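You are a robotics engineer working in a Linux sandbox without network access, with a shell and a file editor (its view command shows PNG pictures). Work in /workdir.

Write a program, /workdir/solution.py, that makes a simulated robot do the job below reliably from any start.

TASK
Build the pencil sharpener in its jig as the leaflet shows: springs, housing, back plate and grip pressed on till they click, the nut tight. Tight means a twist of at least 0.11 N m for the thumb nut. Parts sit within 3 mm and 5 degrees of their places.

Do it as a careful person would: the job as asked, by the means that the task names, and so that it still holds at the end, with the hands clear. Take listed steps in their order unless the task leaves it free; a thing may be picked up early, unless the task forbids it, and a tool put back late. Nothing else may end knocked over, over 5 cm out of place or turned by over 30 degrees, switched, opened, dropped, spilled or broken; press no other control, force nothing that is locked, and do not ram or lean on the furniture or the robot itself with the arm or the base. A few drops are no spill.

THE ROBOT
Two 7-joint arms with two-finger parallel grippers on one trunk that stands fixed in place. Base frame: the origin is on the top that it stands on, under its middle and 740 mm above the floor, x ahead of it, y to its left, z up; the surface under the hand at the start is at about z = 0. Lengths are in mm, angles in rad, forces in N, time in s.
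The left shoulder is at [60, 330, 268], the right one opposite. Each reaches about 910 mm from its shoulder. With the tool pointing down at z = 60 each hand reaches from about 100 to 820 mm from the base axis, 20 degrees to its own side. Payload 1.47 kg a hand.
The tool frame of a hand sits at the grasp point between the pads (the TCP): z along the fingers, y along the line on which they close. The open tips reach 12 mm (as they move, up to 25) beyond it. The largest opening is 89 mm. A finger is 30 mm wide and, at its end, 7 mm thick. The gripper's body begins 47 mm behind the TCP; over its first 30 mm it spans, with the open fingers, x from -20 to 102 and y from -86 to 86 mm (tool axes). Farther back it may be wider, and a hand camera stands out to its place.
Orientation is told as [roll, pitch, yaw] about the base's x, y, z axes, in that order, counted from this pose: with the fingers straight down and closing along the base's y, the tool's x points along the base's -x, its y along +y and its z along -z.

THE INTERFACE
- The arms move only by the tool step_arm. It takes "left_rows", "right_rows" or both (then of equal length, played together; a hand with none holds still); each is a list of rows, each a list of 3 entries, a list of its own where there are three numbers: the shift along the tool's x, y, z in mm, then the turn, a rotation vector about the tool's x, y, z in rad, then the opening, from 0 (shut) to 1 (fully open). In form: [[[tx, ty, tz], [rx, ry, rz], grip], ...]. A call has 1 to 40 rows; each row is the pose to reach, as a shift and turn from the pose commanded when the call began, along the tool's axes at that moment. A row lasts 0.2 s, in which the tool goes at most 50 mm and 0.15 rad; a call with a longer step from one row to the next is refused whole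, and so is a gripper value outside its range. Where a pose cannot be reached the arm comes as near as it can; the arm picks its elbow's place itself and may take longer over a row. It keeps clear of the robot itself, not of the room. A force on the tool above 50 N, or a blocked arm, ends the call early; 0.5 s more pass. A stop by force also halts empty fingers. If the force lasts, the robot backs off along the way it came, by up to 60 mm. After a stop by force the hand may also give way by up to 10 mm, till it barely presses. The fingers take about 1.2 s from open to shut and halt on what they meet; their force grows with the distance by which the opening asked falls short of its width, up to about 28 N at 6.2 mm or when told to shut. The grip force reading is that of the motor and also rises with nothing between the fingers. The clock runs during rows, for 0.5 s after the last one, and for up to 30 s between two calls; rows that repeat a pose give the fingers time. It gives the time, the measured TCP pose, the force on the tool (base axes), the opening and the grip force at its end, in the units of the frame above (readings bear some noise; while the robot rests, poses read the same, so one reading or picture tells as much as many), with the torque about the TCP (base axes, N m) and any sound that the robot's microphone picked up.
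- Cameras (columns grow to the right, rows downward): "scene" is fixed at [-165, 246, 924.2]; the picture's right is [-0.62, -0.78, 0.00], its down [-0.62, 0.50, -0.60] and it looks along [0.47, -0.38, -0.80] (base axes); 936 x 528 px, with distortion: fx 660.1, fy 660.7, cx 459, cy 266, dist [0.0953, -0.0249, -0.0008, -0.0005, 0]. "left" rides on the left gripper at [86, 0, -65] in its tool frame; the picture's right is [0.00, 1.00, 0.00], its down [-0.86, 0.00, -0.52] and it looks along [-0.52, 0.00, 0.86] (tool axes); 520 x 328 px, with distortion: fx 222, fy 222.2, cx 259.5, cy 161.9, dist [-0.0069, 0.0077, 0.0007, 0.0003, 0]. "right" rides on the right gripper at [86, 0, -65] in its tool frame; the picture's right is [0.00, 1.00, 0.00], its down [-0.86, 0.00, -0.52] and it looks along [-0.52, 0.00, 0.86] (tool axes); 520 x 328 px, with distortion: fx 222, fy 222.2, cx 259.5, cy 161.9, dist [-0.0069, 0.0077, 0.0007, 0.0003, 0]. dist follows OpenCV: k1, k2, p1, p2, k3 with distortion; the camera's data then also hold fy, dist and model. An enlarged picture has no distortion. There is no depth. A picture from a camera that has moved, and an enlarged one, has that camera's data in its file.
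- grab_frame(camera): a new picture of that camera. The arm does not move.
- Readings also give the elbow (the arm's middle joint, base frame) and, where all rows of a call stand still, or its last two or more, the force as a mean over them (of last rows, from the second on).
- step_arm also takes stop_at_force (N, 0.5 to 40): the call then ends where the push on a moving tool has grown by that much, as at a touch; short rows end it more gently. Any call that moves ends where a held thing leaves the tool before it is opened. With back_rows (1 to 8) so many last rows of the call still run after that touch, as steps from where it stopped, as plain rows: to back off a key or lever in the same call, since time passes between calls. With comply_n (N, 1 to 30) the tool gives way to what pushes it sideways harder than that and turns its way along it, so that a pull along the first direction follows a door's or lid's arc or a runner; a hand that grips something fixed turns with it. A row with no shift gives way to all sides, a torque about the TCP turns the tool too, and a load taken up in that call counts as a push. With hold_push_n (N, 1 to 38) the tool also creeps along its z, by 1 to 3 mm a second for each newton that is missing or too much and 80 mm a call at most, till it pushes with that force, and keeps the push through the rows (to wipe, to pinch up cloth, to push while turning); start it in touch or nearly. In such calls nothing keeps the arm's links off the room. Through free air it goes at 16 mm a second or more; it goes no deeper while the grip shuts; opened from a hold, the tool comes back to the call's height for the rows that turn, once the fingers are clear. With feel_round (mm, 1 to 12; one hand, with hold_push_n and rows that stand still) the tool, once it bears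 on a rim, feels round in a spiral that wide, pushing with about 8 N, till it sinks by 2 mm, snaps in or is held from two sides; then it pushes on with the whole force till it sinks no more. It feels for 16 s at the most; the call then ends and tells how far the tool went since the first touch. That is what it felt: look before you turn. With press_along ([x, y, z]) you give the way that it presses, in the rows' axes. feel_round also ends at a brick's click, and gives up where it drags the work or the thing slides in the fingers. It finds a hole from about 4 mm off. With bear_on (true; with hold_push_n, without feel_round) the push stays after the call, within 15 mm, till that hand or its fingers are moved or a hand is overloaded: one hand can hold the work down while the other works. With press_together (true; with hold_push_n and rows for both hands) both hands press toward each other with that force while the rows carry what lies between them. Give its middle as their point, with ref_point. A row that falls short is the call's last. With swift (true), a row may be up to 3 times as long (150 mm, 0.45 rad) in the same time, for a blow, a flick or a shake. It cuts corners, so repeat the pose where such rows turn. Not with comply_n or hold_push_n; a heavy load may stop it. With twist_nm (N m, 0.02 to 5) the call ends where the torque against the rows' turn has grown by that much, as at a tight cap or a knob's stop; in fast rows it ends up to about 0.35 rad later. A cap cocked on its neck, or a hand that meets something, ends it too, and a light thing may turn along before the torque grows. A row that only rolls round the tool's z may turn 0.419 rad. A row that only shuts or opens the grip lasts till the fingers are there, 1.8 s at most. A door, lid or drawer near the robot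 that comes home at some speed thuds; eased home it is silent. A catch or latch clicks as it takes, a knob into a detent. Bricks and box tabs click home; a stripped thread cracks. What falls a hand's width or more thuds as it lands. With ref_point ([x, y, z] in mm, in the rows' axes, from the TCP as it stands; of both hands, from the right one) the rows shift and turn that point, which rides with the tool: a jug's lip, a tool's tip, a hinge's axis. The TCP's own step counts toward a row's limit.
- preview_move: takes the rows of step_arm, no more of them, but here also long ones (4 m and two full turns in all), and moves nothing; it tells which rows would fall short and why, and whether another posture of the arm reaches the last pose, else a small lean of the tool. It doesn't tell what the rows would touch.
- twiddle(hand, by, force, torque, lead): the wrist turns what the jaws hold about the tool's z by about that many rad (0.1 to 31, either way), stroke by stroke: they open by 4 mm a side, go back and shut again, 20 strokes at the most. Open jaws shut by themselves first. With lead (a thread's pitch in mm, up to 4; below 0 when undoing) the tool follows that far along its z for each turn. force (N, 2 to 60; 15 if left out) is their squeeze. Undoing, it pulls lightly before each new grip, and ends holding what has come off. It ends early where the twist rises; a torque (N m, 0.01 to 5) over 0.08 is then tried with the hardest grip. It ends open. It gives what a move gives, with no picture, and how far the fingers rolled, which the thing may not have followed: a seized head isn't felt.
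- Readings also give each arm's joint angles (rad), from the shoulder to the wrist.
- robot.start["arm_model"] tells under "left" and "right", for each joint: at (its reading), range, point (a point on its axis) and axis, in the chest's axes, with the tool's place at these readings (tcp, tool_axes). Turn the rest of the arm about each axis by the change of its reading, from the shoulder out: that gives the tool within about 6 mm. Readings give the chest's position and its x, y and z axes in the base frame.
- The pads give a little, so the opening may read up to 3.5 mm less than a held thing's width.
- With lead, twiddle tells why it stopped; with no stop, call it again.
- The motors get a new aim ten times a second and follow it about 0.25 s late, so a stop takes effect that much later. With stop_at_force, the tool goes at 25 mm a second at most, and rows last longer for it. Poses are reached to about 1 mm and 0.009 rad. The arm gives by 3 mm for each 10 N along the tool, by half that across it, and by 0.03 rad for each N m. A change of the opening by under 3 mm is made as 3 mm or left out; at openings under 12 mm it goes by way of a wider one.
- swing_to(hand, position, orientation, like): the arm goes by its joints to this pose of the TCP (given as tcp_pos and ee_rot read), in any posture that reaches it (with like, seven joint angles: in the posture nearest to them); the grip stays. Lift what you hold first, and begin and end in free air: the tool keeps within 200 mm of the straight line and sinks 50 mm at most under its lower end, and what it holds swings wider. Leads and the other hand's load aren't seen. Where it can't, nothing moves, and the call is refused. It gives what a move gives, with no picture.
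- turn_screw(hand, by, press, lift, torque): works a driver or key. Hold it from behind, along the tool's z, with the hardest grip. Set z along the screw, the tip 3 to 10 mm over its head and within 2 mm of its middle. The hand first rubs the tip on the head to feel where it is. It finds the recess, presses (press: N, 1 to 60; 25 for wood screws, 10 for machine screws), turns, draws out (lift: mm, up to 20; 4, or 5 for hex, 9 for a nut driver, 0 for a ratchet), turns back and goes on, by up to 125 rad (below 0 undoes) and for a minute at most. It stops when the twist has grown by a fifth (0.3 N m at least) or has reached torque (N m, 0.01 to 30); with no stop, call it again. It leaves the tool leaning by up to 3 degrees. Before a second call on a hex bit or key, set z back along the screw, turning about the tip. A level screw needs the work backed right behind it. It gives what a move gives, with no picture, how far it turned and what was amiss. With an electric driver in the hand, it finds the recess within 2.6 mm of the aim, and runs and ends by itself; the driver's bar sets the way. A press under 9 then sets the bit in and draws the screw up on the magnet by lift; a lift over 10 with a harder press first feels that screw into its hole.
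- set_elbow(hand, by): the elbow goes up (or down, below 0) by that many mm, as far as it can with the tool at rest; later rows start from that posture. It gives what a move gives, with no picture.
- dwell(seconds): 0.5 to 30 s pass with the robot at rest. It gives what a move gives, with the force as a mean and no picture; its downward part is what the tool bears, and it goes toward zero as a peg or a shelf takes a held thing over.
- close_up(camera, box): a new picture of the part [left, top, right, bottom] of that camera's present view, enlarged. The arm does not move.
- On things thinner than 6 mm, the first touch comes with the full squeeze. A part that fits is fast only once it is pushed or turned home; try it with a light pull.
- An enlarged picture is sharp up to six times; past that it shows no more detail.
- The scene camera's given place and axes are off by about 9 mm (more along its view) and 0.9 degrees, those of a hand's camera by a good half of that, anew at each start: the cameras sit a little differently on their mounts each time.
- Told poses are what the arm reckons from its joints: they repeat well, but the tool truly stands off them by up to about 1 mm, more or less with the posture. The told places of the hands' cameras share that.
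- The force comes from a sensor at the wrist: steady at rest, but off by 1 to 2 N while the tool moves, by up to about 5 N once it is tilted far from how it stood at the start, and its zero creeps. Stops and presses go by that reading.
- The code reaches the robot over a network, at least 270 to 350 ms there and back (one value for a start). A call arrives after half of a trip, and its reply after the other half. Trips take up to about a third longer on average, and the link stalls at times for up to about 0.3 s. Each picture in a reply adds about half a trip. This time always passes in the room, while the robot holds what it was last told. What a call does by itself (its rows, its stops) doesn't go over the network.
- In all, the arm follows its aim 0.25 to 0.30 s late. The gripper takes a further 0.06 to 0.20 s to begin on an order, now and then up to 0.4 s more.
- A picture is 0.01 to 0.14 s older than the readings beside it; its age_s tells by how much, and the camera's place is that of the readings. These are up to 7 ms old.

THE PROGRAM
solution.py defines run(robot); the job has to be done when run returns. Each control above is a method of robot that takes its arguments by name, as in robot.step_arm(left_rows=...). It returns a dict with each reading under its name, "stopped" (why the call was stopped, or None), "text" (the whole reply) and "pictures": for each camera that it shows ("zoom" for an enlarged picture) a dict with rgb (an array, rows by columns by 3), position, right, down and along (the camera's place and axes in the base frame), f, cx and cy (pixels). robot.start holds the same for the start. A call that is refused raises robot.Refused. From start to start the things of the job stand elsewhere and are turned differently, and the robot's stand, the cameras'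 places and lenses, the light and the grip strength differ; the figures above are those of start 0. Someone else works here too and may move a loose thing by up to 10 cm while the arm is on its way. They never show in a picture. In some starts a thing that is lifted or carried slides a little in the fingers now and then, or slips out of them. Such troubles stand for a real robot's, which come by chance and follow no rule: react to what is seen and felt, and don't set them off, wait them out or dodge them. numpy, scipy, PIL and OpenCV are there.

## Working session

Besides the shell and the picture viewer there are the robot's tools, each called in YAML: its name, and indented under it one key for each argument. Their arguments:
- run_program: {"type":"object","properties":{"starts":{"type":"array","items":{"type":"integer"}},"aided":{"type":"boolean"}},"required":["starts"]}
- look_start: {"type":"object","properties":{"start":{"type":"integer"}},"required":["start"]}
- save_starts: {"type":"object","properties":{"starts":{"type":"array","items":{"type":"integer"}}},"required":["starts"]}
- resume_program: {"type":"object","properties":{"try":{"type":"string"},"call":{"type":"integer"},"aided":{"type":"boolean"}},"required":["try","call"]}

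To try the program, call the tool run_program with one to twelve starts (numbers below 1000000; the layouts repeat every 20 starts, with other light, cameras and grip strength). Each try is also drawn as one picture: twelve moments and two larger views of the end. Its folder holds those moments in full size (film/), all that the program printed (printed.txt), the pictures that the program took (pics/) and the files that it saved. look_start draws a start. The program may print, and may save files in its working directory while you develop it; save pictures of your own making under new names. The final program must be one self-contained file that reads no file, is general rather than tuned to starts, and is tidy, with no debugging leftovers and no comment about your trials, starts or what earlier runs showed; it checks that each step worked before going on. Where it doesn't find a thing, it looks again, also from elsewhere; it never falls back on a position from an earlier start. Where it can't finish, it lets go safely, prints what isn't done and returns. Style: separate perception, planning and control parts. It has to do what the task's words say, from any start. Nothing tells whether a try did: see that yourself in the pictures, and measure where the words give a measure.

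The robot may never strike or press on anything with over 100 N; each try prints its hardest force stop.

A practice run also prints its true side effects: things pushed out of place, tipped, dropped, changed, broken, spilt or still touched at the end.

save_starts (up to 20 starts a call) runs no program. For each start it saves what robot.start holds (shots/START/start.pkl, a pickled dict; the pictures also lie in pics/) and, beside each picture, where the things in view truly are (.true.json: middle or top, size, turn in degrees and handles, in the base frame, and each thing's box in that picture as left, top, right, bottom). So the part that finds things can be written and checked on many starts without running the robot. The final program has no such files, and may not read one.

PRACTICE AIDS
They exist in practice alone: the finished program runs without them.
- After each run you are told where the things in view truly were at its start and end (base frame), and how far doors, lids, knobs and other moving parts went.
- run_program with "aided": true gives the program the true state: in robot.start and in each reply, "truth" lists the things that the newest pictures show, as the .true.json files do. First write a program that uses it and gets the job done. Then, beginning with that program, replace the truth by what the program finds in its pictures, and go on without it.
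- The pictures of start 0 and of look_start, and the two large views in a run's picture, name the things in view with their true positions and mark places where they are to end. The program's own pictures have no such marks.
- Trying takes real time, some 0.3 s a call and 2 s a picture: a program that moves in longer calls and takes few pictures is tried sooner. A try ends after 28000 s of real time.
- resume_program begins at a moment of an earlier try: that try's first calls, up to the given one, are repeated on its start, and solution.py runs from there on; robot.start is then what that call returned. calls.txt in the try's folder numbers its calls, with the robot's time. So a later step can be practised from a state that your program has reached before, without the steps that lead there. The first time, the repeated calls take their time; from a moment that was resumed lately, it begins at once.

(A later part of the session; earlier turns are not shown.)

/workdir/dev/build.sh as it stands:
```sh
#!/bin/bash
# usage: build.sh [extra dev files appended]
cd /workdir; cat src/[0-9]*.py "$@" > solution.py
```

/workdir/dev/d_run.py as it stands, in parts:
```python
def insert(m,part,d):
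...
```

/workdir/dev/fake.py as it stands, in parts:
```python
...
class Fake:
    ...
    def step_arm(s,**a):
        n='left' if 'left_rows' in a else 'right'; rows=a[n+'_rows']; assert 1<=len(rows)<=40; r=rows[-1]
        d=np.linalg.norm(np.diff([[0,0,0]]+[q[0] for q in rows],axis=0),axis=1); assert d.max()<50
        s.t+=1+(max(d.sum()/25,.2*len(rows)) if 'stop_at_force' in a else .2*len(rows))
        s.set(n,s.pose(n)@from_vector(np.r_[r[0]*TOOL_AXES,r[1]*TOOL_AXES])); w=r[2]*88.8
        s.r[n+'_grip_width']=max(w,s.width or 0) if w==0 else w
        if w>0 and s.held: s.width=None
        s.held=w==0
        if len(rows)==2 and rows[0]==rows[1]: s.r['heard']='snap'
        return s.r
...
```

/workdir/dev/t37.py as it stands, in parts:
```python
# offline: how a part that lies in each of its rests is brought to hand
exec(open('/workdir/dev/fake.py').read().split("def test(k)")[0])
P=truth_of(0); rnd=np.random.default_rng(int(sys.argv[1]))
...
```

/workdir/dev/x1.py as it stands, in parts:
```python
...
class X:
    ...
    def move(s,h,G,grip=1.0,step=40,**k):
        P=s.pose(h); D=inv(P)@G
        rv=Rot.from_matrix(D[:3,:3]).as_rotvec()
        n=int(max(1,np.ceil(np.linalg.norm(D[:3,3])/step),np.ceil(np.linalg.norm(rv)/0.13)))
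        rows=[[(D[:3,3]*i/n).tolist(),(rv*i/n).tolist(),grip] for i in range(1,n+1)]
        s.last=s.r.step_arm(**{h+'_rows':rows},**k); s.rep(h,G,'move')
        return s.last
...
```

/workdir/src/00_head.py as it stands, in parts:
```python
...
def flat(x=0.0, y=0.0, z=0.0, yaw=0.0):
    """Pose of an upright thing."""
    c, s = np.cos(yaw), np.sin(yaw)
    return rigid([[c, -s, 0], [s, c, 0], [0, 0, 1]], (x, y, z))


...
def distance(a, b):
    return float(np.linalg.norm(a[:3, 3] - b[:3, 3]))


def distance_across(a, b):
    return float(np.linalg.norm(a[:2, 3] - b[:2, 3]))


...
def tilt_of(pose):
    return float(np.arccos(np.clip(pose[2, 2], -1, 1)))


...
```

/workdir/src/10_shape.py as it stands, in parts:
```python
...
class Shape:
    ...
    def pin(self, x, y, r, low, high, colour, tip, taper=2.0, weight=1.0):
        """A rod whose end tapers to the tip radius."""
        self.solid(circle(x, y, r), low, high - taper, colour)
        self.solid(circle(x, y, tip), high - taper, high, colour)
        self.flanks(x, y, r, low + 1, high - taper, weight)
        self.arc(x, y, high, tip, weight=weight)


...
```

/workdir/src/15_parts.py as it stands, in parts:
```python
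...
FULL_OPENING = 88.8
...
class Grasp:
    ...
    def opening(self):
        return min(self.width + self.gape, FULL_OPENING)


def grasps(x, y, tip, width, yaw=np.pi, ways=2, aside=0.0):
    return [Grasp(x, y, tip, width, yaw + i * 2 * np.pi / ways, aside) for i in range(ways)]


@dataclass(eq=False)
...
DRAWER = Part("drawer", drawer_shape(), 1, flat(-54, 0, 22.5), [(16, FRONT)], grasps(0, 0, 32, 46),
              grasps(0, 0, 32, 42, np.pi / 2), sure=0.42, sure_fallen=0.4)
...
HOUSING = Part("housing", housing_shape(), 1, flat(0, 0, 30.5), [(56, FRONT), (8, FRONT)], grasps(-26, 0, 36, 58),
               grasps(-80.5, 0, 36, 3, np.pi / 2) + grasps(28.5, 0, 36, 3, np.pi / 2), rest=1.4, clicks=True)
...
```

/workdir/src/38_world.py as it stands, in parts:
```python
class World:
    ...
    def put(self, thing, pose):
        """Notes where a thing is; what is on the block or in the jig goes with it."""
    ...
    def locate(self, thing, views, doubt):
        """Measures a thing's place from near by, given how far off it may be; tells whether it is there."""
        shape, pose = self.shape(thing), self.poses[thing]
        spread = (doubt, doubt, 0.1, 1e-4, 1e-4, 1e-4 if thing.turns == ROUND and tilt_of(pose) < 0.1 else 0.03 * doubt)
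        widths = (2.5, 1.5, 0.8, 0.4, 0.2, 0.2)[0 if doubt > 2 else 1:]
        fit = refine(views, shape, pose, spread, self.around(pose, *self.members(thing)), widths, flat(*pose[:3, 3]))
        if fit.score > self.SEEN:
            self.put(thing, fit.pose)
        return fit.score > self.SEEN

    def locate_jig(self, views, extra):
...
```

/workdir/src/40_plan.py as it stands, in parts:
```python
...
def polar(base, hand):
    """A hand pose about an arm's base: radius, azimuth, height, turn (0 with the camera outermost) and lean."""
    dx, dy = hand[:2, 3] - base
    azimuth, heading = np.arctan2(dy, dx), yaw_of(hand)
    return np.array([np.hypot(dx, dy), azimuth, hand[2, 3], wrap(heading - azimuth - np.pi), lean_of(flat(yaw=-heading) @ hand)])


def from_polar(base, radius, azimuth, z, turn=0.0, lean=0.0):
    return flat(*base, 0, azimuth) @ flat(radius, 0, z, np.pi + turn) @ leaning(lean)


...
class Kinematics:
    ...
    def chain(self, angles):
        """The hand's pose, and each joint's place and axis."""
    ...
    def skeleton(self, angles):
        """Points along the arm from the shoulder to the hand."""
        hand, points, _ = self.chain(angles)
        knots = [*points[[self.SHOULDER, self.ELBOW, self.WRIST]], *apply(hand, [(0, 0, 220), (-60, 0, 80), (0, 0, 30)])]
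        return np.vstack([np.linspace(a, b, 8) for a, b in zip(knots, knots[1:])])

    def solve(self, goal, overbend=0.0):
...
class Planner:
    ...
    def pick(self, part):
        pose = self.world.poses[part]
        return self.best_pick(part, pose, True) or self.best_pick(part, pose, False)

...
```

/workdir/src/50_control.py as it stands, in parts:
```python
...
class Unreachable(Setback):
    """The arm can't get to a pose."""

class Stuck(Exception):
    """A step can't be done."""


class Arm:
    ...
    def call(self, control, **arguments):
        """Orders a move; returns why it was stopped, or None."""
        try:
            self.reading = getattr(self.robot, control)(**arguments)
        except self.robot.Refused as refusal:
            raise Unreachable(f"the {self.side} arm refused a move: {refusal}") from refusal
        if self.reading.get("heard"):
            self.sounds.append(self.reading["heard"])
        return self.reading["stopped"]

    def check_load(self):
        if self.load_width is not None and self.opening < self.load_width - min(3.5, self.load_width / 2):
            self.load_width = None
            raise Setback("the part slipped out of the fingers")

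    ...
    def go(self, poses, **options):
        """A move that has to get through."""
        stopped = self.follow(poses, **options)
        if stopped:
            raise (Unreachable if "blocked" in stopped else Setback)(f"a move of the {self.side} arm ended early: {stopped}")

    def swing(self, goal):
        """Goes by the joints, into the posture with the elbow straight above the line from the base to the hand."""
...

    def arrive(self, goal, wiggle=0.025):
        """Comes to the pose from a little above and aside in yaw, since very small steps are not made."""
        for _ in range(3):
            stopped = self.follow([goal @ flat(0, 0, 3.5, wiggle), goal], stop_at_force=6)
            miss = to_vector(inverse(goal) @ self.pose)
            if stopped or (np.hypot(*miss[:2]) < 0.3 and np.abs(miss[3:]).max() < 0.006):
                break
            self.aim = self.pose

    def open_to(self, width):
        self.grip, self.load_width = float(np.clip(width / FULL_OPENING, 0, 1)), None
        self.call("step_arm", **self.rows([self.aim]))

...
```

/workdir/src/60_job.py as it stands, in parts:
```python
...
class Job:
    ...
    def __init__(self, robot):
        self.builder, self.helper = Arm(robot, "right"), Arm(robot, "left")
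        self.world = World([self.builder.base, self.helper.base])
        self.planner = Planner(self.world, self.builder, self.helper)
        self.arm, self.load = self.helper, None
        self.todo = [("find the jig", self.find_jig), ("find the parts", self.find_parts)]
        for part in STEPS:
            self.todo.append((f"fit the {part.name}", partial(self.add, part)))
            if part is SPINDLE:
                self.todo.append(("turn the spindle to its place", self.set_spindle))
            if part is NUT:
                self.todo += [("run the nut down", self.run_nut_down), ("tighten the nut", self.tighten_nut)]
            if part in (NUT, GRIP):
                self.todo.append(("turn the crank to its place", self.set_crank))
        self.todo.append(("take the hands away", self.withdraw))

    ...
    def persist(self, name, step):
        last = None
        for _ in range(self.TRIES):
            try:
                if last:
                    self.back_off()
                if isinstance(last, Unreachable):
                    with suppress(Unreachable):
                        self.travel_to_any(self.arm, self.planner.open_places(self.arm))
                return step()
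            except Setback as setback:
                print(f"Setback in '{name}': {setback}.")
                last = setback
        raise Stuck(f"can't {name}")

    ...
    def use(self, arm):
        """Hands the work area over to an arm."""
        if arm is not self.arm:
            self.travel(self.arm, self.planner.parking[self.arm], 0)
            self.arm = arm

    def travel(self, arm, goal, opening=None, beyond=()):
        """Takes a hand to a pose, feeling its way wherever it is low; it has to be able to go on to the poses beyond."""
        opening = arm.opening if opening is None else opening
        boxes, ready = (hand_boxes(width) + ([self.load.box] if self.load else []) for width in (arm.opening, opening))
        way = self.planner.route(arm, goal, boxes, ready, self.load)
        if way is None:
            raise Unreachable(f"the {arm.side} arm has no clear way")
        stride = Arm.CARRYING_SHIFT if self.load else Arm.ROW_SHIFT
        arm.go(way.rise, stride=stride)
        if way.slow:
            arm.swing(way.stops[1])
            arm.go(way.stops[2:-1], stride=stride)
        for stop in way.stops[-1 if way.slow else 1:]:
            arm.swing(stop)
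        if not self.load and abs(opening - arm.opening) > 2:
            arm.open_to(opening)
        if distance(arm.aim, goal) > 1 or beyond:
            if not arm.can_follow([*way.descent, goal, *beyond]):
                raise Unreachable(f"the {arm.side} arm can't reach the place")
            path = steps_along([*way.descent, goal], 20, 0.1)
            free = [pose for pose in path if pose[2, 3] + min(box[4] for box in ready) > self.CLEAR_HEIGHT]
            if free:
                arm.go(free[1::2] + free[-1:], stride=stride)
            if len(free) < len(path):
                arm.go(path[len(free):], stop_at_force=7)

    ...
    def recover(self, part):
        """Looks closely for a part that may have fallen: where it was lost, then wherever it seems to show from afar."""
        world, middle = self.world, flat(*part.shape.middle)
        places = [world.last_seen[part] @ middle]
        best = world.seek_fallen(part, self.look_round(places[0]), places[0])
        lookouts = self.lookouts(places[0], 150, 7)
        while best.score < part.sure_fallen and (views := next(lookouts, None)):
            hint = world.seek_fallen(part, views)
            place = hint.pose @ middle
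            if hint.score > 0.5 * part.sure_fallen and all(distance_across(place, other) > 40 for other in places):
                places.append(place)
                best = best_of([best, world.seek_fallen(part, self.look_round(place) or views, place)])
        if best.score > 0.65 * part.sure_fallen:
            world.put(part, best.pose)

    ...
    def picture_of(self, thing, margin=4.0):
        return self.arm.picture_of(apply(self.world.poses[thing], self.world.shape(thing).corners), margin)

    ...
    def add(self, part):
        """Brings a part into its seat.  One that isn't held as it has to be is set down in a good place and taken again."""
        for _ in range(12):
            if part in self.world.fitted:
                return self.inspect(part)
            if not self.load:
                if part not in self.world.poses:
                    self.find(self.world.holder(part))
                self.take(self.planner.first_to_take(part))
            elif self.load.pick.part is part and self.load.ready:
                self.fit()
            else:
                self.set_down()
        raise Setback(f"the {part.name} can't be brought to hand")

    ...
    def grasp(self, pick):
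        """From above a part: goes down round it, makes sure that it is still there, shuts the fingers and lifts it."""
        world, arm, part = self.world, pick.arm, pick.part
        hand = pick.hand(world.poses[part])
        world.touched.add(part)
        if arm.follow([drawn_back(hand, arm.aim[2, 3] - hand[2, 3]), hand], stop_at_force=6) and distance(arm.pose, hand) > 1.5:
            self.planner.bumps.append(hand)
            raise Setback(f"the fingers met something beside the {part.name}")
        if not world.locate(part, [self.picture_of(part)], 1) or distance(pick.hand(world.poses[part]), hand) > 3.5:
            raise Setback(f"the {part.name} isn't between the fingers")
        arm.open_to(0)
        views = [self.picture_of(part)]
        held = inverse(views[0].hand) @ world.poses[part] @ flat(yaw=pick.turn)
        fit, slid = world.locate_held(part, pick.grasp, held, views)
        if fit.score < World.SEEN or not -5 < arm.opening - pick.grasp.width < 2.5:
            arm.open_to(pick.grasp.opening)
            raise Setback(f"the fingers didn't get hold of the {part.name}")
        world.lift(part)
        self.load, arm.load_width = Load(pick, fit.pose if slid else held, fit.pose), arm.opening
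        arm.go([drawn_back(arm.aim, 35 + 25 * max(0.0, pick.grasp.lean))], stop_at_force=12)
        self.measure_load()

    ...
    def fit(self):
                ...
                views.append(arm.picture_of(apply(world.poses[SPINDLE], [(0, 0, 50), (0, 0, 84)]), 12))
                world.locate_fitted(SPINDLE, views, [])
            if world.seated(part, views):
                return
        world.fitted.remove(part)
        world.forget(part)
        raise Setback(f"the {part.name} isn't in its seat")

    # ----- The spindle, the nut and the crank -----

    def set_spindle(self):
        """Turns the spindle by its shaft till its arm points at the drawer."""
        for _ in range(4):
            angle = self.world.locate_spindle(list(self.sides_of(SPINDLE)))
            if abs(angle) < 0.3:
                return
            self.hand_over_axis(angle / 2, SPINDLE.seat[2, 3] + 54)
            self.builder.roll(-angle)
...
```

```bash
cd /workdir; cat > /tmp/p.py <<'E'
import sys; sys.path.insert(0,'dev'); from rep import rep
rep('50_control.py',
"""        if self.load_width is not None and self.opening < self.load_width - min(3.5, self.load_width / 2):
""","""        if self.load_width is not None and self.opening < self.grip * FULL_OPENING + min(3.0, self.load_width / 2):
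""",
'''class Stuck(Exception):''','''class Refusal(Unreachable):
    """The robot didn't begin a move."""


class Stuck(Exception):''',
'''raise Unreachable(f"the {self.side} arm refused''','''raise Refusal(f"the {self.side} arm refused''')
rep('60_job.py',
"""        arm.open_to(0)
        views = [self.picture_of(part)]
""","""        arm.open_to(pick.grasp.squeeze)
        views = [self.picture_of(part)]
""",
"""        self.arm, self.load = self.helper, None
""","""        self.arm, self.load, self.setbacks = self.helper, None, 0
""",
"""        for _ in range(self.TRIES):
""","""        for self.setbacks in range(self.TRIES):
""",
"""            if not self.load:
                if part not in self.world.poses:
""","""            if not self.load:
                if part is HOUSING and self.setbacks > 1:
                    self.check_drawer()
                if part not in self.world.poses:
""",
'''    # ----- The spindle, the nut and the crank -----
''','''    def check_drawer(self):
        """The drawer stands loose under the housing, and keeps it from going on if it has been pushed out of its seat."""
        self.use(self.builder)
        self.travel(self.builder, self.world.frame @ DRAWER.seat @ flat(z=self.world.top + 25, yaw=np.pi))
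        self.add(DRAWER)

    # ----- The spindle, the nut and the crank -----
''',
"""            place = hint.pose @ middle
            if hint.score > 0.5 * part.sure_fallen and all(distance_across(place, other) > 40 for other in places):
""","""            place = hint.pose @ middle
            if distance(place, best.pose @ middle) < 6:
                best = replace(best, score=max(best.score, hint.score))
            if hint.score > 0.5 * part.sure_fallen and all(distance_across(place, other) > 40 for other in places):
""")
rep('38_world.py',
"""            self.put(thing, fit.pose)
        return fit.score > self.SEEN
""","""            self.put(thing, fit.pose)
        return fit.score > self.SEEN or (thing is DRAWER and tilt_of(pose) > 0.6)
""",
'''given how far off it may be; tells whether it is there."""
''','''given how far off it may be; tells whether it is there.

        The clear drawer hardly shows from near by when it lies on its side, and is then taken to be where it was found.
        """
''')
rep('15_parts.py',
"""        return min(self.width + self.gape, FULL_OPENING)
""","""        return min(self.width + self.gape, FULL_OPENING)

    @property
    def squeeze(self):
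        \"\"\"The opening asked for to hold the part: enough for the full force, but not to catch a slipping part by a pin.\"\"\"
        return self.width - 10 if self.width >= 24 else 0.0
""")
rep('40_plan.py',
'''        """Points along the arm from the shoulder to the hand."""
        hand, points, _ = self.chain(angles)
''','''        """Points along the arm from the shoulder to the hand, and lastly the elbow's motor, which stands out to one side."""
        hand, points, axes = self.chain(angles)
''',
"""        return np.vstack([np.linspace(a, b, 8) for a, b in zip(knots, knots[1:])])
""","""        return np.vstack([*(np.linspace(a, b, 8) for a, b in zip(knots, knots[1:])), points[self.ELBOW] - 75 * axes[self.ELBOW]])
""")
E
python /tmp/p.py; grep -n "!!" runs/047_start127/log.txt | cut -c1-260 | head; grep -n "!!" -B8 runs/047_start127/log.txt | cut -c1-200 | sed -n 1,70p
```

```text
169:!! Setback in 'fit the drawer': the right arm can't get to any of the places. call 331
175:!! Setback in 'fit the drawer': the right arm refused a move: it found no way there; nothing moved. call 341
177:!! Setback in 'fit the drawer': the right arm refused a move: it found no way there; nothing moved. call 343
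179:!! Setback in 'fit the drawer': the right arm refused a move: it found no way there; nothing moved. call 345
181:!! Setback in 'fit the drawer': the right arm refused a move: it found no way there; nothing moved. call 347
183:!! Setback in 'fit the drawer': the right arm refused a move: it found no way there; nothing moved. call 349
185:!! Setback in 'fit the drawer': the right arm refused a move: it found no way there; nothing moved. call 351
187:!! Setback in 'fit the drawer': the right arm refused a move: it found no way there; nothing moved. call 353
189:!! Setback in 'fit the drawer': the right arm refused a move: it found no way there; nothing moved. call 355
191:!! Setback in 'fit the drawer': the right arm refused a move: it found no way there; nothing moved. call 357
161-   # 317 swing_to REFUSED it found no way there; nothing moved
162-   # 319 swing_to REFUSED it found no way there; nothing moved
163-   # 321 swing_to REFUSED it found no way there; nothing moved
164-   # 323 swing_to REFUSED it found no way there; nothing moved
165-   # 325 swing_to REFUSED it found no way there; nothing moved
166-   # 327 swing_to REFUSED it found no way there; nothing moved
167-   # 329 swing_to REFUSED it found no way there; nothing moved
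168-   # 331 swing_to REFUSED it found no way there; nothing moved
169:!! Setback in 'fit the drawer': the right arm can't get to any of the places. call 331
170-   # 333 swing_to REFUSED it found no way there; nothing moved
171-   # 335 swing_to REFUSED it found no way there; nothing moved
172-   # 337 swing_to REFUSED it found no way there; nothing moved
173-   # 339 swing_to REFUSED it found no way there; nothing moved
174-   # 341 swing_to REFUSED it found no way there; nothing moved
175:!! Setback in 'fit the drawer': the right arm refused a move: it found no way there; nothing moved. call 341
176-   # 343 swing_to REFUSED it found no way there; nothing moved
177:!! Setback in 'fit the drawer': the right arm refused a move: it found no way there; nothing moved. call 343
178-   # 345 swing_to REFUSED it found no way there; nothing moved
179:!! Setback in 'fit the drawer': the right arm refused a move: it found no way there; nothing moved. call 345
180-   # 347 swing_to REFUSED it found no way there; nothing moved
181:!! Setback in 'fit the drawer': the right arm refused a move: it found no way there; nothing moved. call 347
182-   # 349 swing_to REFUSED it found no way there; nothing moved
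183:!! Setback in 'fit the drawer': the right arm refused a move: it found no way there; nothing moved. call 349
184-   # 351 swing_to REFUSED it found no way there; nothing moved
185:!! Setback in 'fit the drawer': the right arm refused a move: it found no way there; nothing moved. call 351
186-   # 353 swing_to REFUSED it found no way there; nothing moved
187:!! Setback in 'fit the drawer': the right arm refused a move: it found no way there; nothing moved. call 353
188-   # 355 swing_to REFUSED it found no way there; nothing moved
189:!! Setback in 'fit the drawer': the right arm refused a move: it found no way there; nothing moved. call 355
190-   # 357 swing_to REFUSED it found no way there; nothing moved
191:!! Setback in 'fit the drawer': the right arm refused a move: it found no way there; nothing moved. call 357
--
211-   # 396 swing_to REFUSED it found no way there; nothing moved
212-   # 398 swing_to REFUSED it found no way there; nothing moved
213-   # 400 swing_to REFUSED it found no way there; nothing moved
214-   # 402 swing_to REFUSED it found no way there; nothing moved
215-   # 404 swing_to REFUSED it found no way there; nothing moved
216-   # 406 swing_to REFUSED it found no way there; nothing moved
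217-   # 408 swing_to REFUSED it found no way there; nothing moved
218-   # 410 swing_to REFUSED it found no way there; nothing moved
219:!! Stopped: can't fit the drawer call 410
```

```bash
cd /workdir; cat > /tmp/p.py <<'E'
import sys; sys.path.insert(0,'dev'); from rep import rep
rep('50_control.py',
'''    def arrive(self, goal''','''    def turn_to(self, goal):
        """Turns the hand on the spot: in a swing, or by rows where it is too near the robot's body for that."""
        try:
            self.swing(goal)
        except Refusal:
            self.go([from_polar(self.base, *(polar(self.base, self.aim) + polar(self.base, goal)) / 2), goal])

    def arrive(self, goal''')
rep('60_job.py',"""            arm.swing(way.stops[1])
""","""            arm.turn_to(way.stops[1])
""")
rep('dev/fake.py',"""s.r[n+'_grip_width']=max(w,s.width or 0) if w==0 else w
        if w>0 and s.held: s.width=None
        s.held=w==0""","""shut=w<(s.width or 0)-5 or w==0; s.r[n+'_grip_width']=max(w,s.width or 0) if shut else w
        if not shut and s.held: s.width=None
        s.held=shut""")
E
python /tmp/p.py; dev/build.sh; (timeout 550 python dev/fake.py 3 7 12 2>&1 | cut -c1-900 | tail -20) & (timeout 550 python dev/fake.py 0 1 2 2>&1 | cut -c1-900 | tail -20); wait
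```

```text
0 calls 395 t 869 cpu 10 | cal6 | collar:FETCH r r173 t0.3 l0.15/8 w18 c1.3 | thumb nut:FETCH r r163 t0.0 l0.15/8 w24 c0.4
1 calls 437 t 956 cpu 24 | cal6 | chuck:FETCH r r308 t0.2 l0/0 w5 c0.7 | front plate:FETCH r r569 t-0.2 l0/0 w8 c0.8 | ring gear:FETCH r r124 t0.5 l0.3/12 w42 c1.0 | collar:FETCH r r157 t0.0 l0.15/8 w18 c0.4 | thumb nut:FETCH r r144 t0.0 l0.15/8 w24 c0.4
2 calls 447 t 983 cpu 20 | cal6 | chuck:FETCH r r185 t0.1 l0/0 w5 c0.7 | bush:FETCH r r127 t0.0 l0.3/12 w16 c0.9 | drawer:fit r r283 t-1.0 l0.0/0.0 w46 c1.2 | ring gear:FETCH r r172 t-0.1 l0.15/8 w42 c0.5 | collar:FETCH r r170 t0.0 l0.15/8 w18 c0.4 | crank:FETCH r r106 t-0.4 l0.3/12 w18 c1.0
3 calls 525 t 1141 cpu 29 | cal6 | front plate:FETCH r r737 t2.0 l0.15/8 w8 c1.6 | bush:FETCH r r600 t-2.1 l0.15/8 w16 c1.0 | ring gear:FETCH r r493 t1.5 l0/0 w56 c0.4 | cal6 | housing:FETCH l r467 t-1.2 l0/0 w58 c3.3 | crank:FETCH l r280 t-2.2 l0.6/14 w5 c6.1 | thumb nut:FETCH l r474 t1.5 l0.6/14 w24 c5.2 | grip:FETCH l r477 t-0.2 l0/0 w17 c3.0
7 calls 444 t 972 cpu 40 | cal6 | chuck:FETCH r r373 t-0.5 l0/0 w5 c0.8 | front plate:FETCH r r551 t-0.1 l0/0 w8 c0.7 | ring gear:FETCH r r103 t0.1 l0.3/12 w42 c0.9 | thumb nut:FETCH r r85 t0.0 l0.5/3 w24 c5.4 | grip:FETCH r r99 t0.0 l0.3/7 w17 c1.5
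12 calls 480 t 1052 cpu 20 | cal6 | collar:FETCH r r93 t0.0 l0.36/4 w18 c2.6 | chuck:FETCH r r224 t-0.6 l0/0 w5 c0.9 | bush:FETCH r r132 t0.0 l0.3/12 w16 c0.9 | ring gear:FETCH r r110 t0.0 l0.3/12 w42 c0.9 | thumb nut:FETCH r r102 t0.0 l0.45/13 w24 c1.4
```

```bash
cd /workdir; cat dev/d_log.py | cut -c1-220 | head -90; dev/build.sh dev/d_log.py; python -c "import solution"
```

```text
import pickle,time,os,glob,re,traceback
cv2.setNumThreads(1)
np.set_printoptions(suppress=True,linewidth=200,precision=2)
ALL=[JIG,BLOCK,LEAFLET]+STEPS; BY={p.name:p for p in ALL}
LOG=open('log.txt','w',buffering=1); T0=time.time(); G={}
def log(*a): print(*a,file=LOG)
def pv(p):
    v=to_vector(p); return '[%.1f %.1f %.1f|%.3f %.3f %.3f]'%tuple(v)
TN={'drawer':'clear drawer','roller':'fluted roller','grip':'crank grip','spring 1':'feed spring','spring 2':'feed spring'}
class Count:
    def __init__(s,r,n,start): s.r=r; s.n=n; s.start=start; s.Refused=r.Refused; s.truth=[]; s.t=r.start['time_s']; s.pics=0
    def __getattr__(s,k):
        def f(**a):
            s.n+=1
            if time.time()-T0>globals().get('CAP',1e9): raise TimeoutError('cap')
            try: rep=getattr(s.r,k)(**a)
            except s.r.Refused as e: log('   #',s.n,k,'REFUSED',str(e)[:300]); raise
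            s.t=rep.get('time_s',s.t); s.truth=rep.get('truth',[]); s.pics+=k=='close_up'
            if k=='preview_move' and 'every row is in reach' not in rep['text']: log('   #',s.n,'preview',rep['text'][:260].replace('\n',' '))
            if rep.get('stopped') or rep.get('heard'): log('   #',s.n,k,re.sub('stopped in .*the force on the tool changed by as much.*','touch',str(rep.get('stopped')))[:200],rep.get('heard') or '',rep.get('right_tcp_po
            return rep
        return f
def wstate(W): return dict(poses={p.name:v for p,v in W.poses.items()},last_seen={p.name:v for p,v in W.last_seen.items()},pegged=[p.name for p in W.pegged],fitted=[p.name for p in W.fitted],table=W.table)
def wload(W,S):
    W.poses={BY[n]:v for n,v in S['poses'].items()}; W.last_seen={BY[n]:v for n,v in S['last_seen'].items()}; W.pegged=[BY[n] for n in S['pegged']]; W.fitted=[BY[n] for n in S['fitted']]; W.table=S['table']
def vpack(v): return dict(png=cv2.imencode('.png',v.rgb)[1],f=v.focal,cx=v.centre[0],cy=v.centre[1],hand=v.hand,opening=v.opening,mount=inverse(v.hand)@v.pose)
ALLFITS=[]
_refine=refine
def refine(*a,**k):
    f=_refine(*a,**k); ALLFITS.append((f,a[2])); return f
def tru(part,pose):
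    n=TN.get(part.name,part.name); T=[t for t in G['r'].truth if t['name']==n]
    if not T: return ''
    c=(part.shape.corners.min(0)+part.shape.corners.max(0))/2; c=apply(pose,c); t=min(T,key=lambda t:np.linalg.norm(t['centre']-c))
    return 'truth%s yaw %s tilt %s'%((t['centre']-c).round(1),t['yaw'],t.get('tilt'))
def watch(name):
    fn=getattr(World,name)
    def w(W,*a):
        S=wstate(W); n0=len(ALLFITS); r=fn(W,*a); FITS=ALLFITS[n0:]; part=a[0] if isinstance(a[0],Part) else JIG if name=='locate_jig' else SPINDLE if name=='locate_spindle' else CRANK
        V=[x for x in a if isinstance(x,list) and x and isinstance(x[0],View)][0]; G['k']=G.get('k',0)+1
        if FITS:
            f,p0=FITS[0] if name=='seated' else max(FITS,key=lambda x:x[0].score); d=pv(inverse(p0)@f.pose)
            if name=='locate_fitted' and part is SPINDLE: f=Fit(W.poses[part],f.score)
            if name=='locate_held': d='(firm %.2f loose %.2f) '%(FITS[0][0].score,max(x[0].score for x in FITS[1:]))+('SLID ' if r[1] else '')+pv(r[0].pose@a[1].hand); f=Fit(V[0].hand@r[0].pose,r[0].score)
            if name in('locate_fitted','locate_crank','seated','locate_spindle'): d+=' seat '+pv(inverse(W.frame@part.seat)@f.pose)
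            if name!='spot' or part in W.poses: log('  %03d'%G['k'],name,part.name,'%.2f'%f.score,d if name!='spot' else pv(W.poses[part]),r if isinstance(r,(bool,np.bool_)) else '',tru(part,f.pose) if name not in('spot'
            if name!='spot': pickle.dump(dict(name=name,part=part.name,S=S,views=[vpack(v) for v in V],pose=f.pose,start=p0,held=a[2] if name=='locate_held' else None,grasp=a[1].__dict__ if name=='locate_held' else None,
        return r
    setattr(World,name,w)
for n in('locate','locate_jig','locate_fitted','seated','locate_crank','locate_held','locate_spindle'): watch(n)
def after(cls,name,say):
    fn=getattr(cls,name)
    def w(s,*a,**k):
        r=fn(s,*a,**k); log('  ',name,say(s,r,*a)); return r
    setattr(cls,name,w)
after(Job,'approach',lambda s,r,p:f"{r.arm.side} {'fit' if r.to_fit else 'FETCH'} {polar(r.arm.base,s.arm.aim)} w{r.grasp.width} aside{r.grasp.aside} lean{r.grasp.lean} c{r.cost:.1f} t{G['r'].t}")
after(Job,'grasp',lambda s,r,p:f"w {s.arm.load_width} now {s.arm.opening} F{s.arm.read('ft_force')}")
after(Job,'feel_down',lambda s,r,t,g,e:f"{pv(inverse(s.load.hand_for(t))@s.builder.pose)} F{s.builder.read('ft_force')} w{s.builder.opening}")
after(Job,'line_up',lambda s,r,h,b:f"{h} {pv(inverse(s.load.hand_for(shifted(r,dz=h)))@s.builder.pose)}")
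after(Job,'calibrate',lambda s,r,a:f"{a.side} {pv(inverse(a.told_mount)@a.mount)} jig {pv(s.world.frame)}")
after(Job,'survey',lambda s,r,*a:f"missing {[p.name for p in a[0] if p not in s.world.poses]} t{G['r'].t}")
def _sf(s,r,p,V,place=None):
    G['k']=G.get('k',0)+1; pickle.dump(dict(name='seek_fallen',part=p.name,S=wstate(s),views=[vpack(v) for v in V],pose=r.pose,place=place,truth=G['r'].truth),open('m/%03d.pkl'%G['k'],'wb'))
    return f"{G['k']:03d} {p.name} {r.score:.2f} at {r.pose[:3,3]} tilt {tilt_of(r.pose):.2f} views {len(V)} {tru(p,r.pose)}"
after(World,'seek_fallen',_sf)
after(World,'seek',lambda s,r,p,V:f"{p.name} {r.score:.2f} {r.pose[:2,3]}")
after(Job,'set_down',lambda s,r:f"{polar(s.arm.base,s.arm.aim)}")
_follow=Arm.follow
def follow(s,poses,*a,**k):
    a0=s.aim; r=_follow(s,poses,*a,**k)
    if r=='the arm fell short': log('   SHORT',polar(s.base,a0),'->',polar(s.base,poses[-1]),'at',polar(s.base,s.pose),'J',s.read('joint angles'),s.reading['text'][:400].replace('\n',' '))
    return r
Arm.follow=follow
after(Arm,'press',lambda s,r:f"{r} z{s.pose[2,3]:.1f}")
after(Arm,'roll',lambda s,r,a:f"{a:.2f} z{s.pose[2,3]:.1f} w{s.opening}")
after(Arm,'twiddle',lambda s,r,*a:f"{s.reading['text'].split('fingers rolled')[-1][:90]!r}")
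_persist=Job.persist
def persist(s,name,step):
    r=G['r']; log('==',name,'call',r.n,'t',r.t,'real',round(time.time()-T0),'cpu',round(time.process_time()),'pics',r.pics)
    _persist(s,name,step)
    if G['aided'] and name.split()[0] in('run','tighten','turn'):
        r.close_up(camera='right',box=[100,20,420,222]); log('   truth',[(t['name'],t['centre'],t['yaw'],t.get('tilt')) for t in r.truth if t['name'] in('crank','spindle','thumb nut')],'jig yaw',round(np.degrees(yaw_of(s
    r.dwell(seconds=.5)
    S=dict(W=wstate(s.world),n=r.n,start=r.start,left=len(s.todo)-1,arm=s.arm.side,arms={a.side:{k:getattr(a,k) for k in('reading','aim','grip','mount','calibrated')} for a in(s.builder,s.helper)})
    pickle.dump(S,open('st_%.1f.pkl'%r.t,'wb')); log('== saved after',name,'call',r.n)
Job.persist=persist
_print=print
def print(*a,**k):
```

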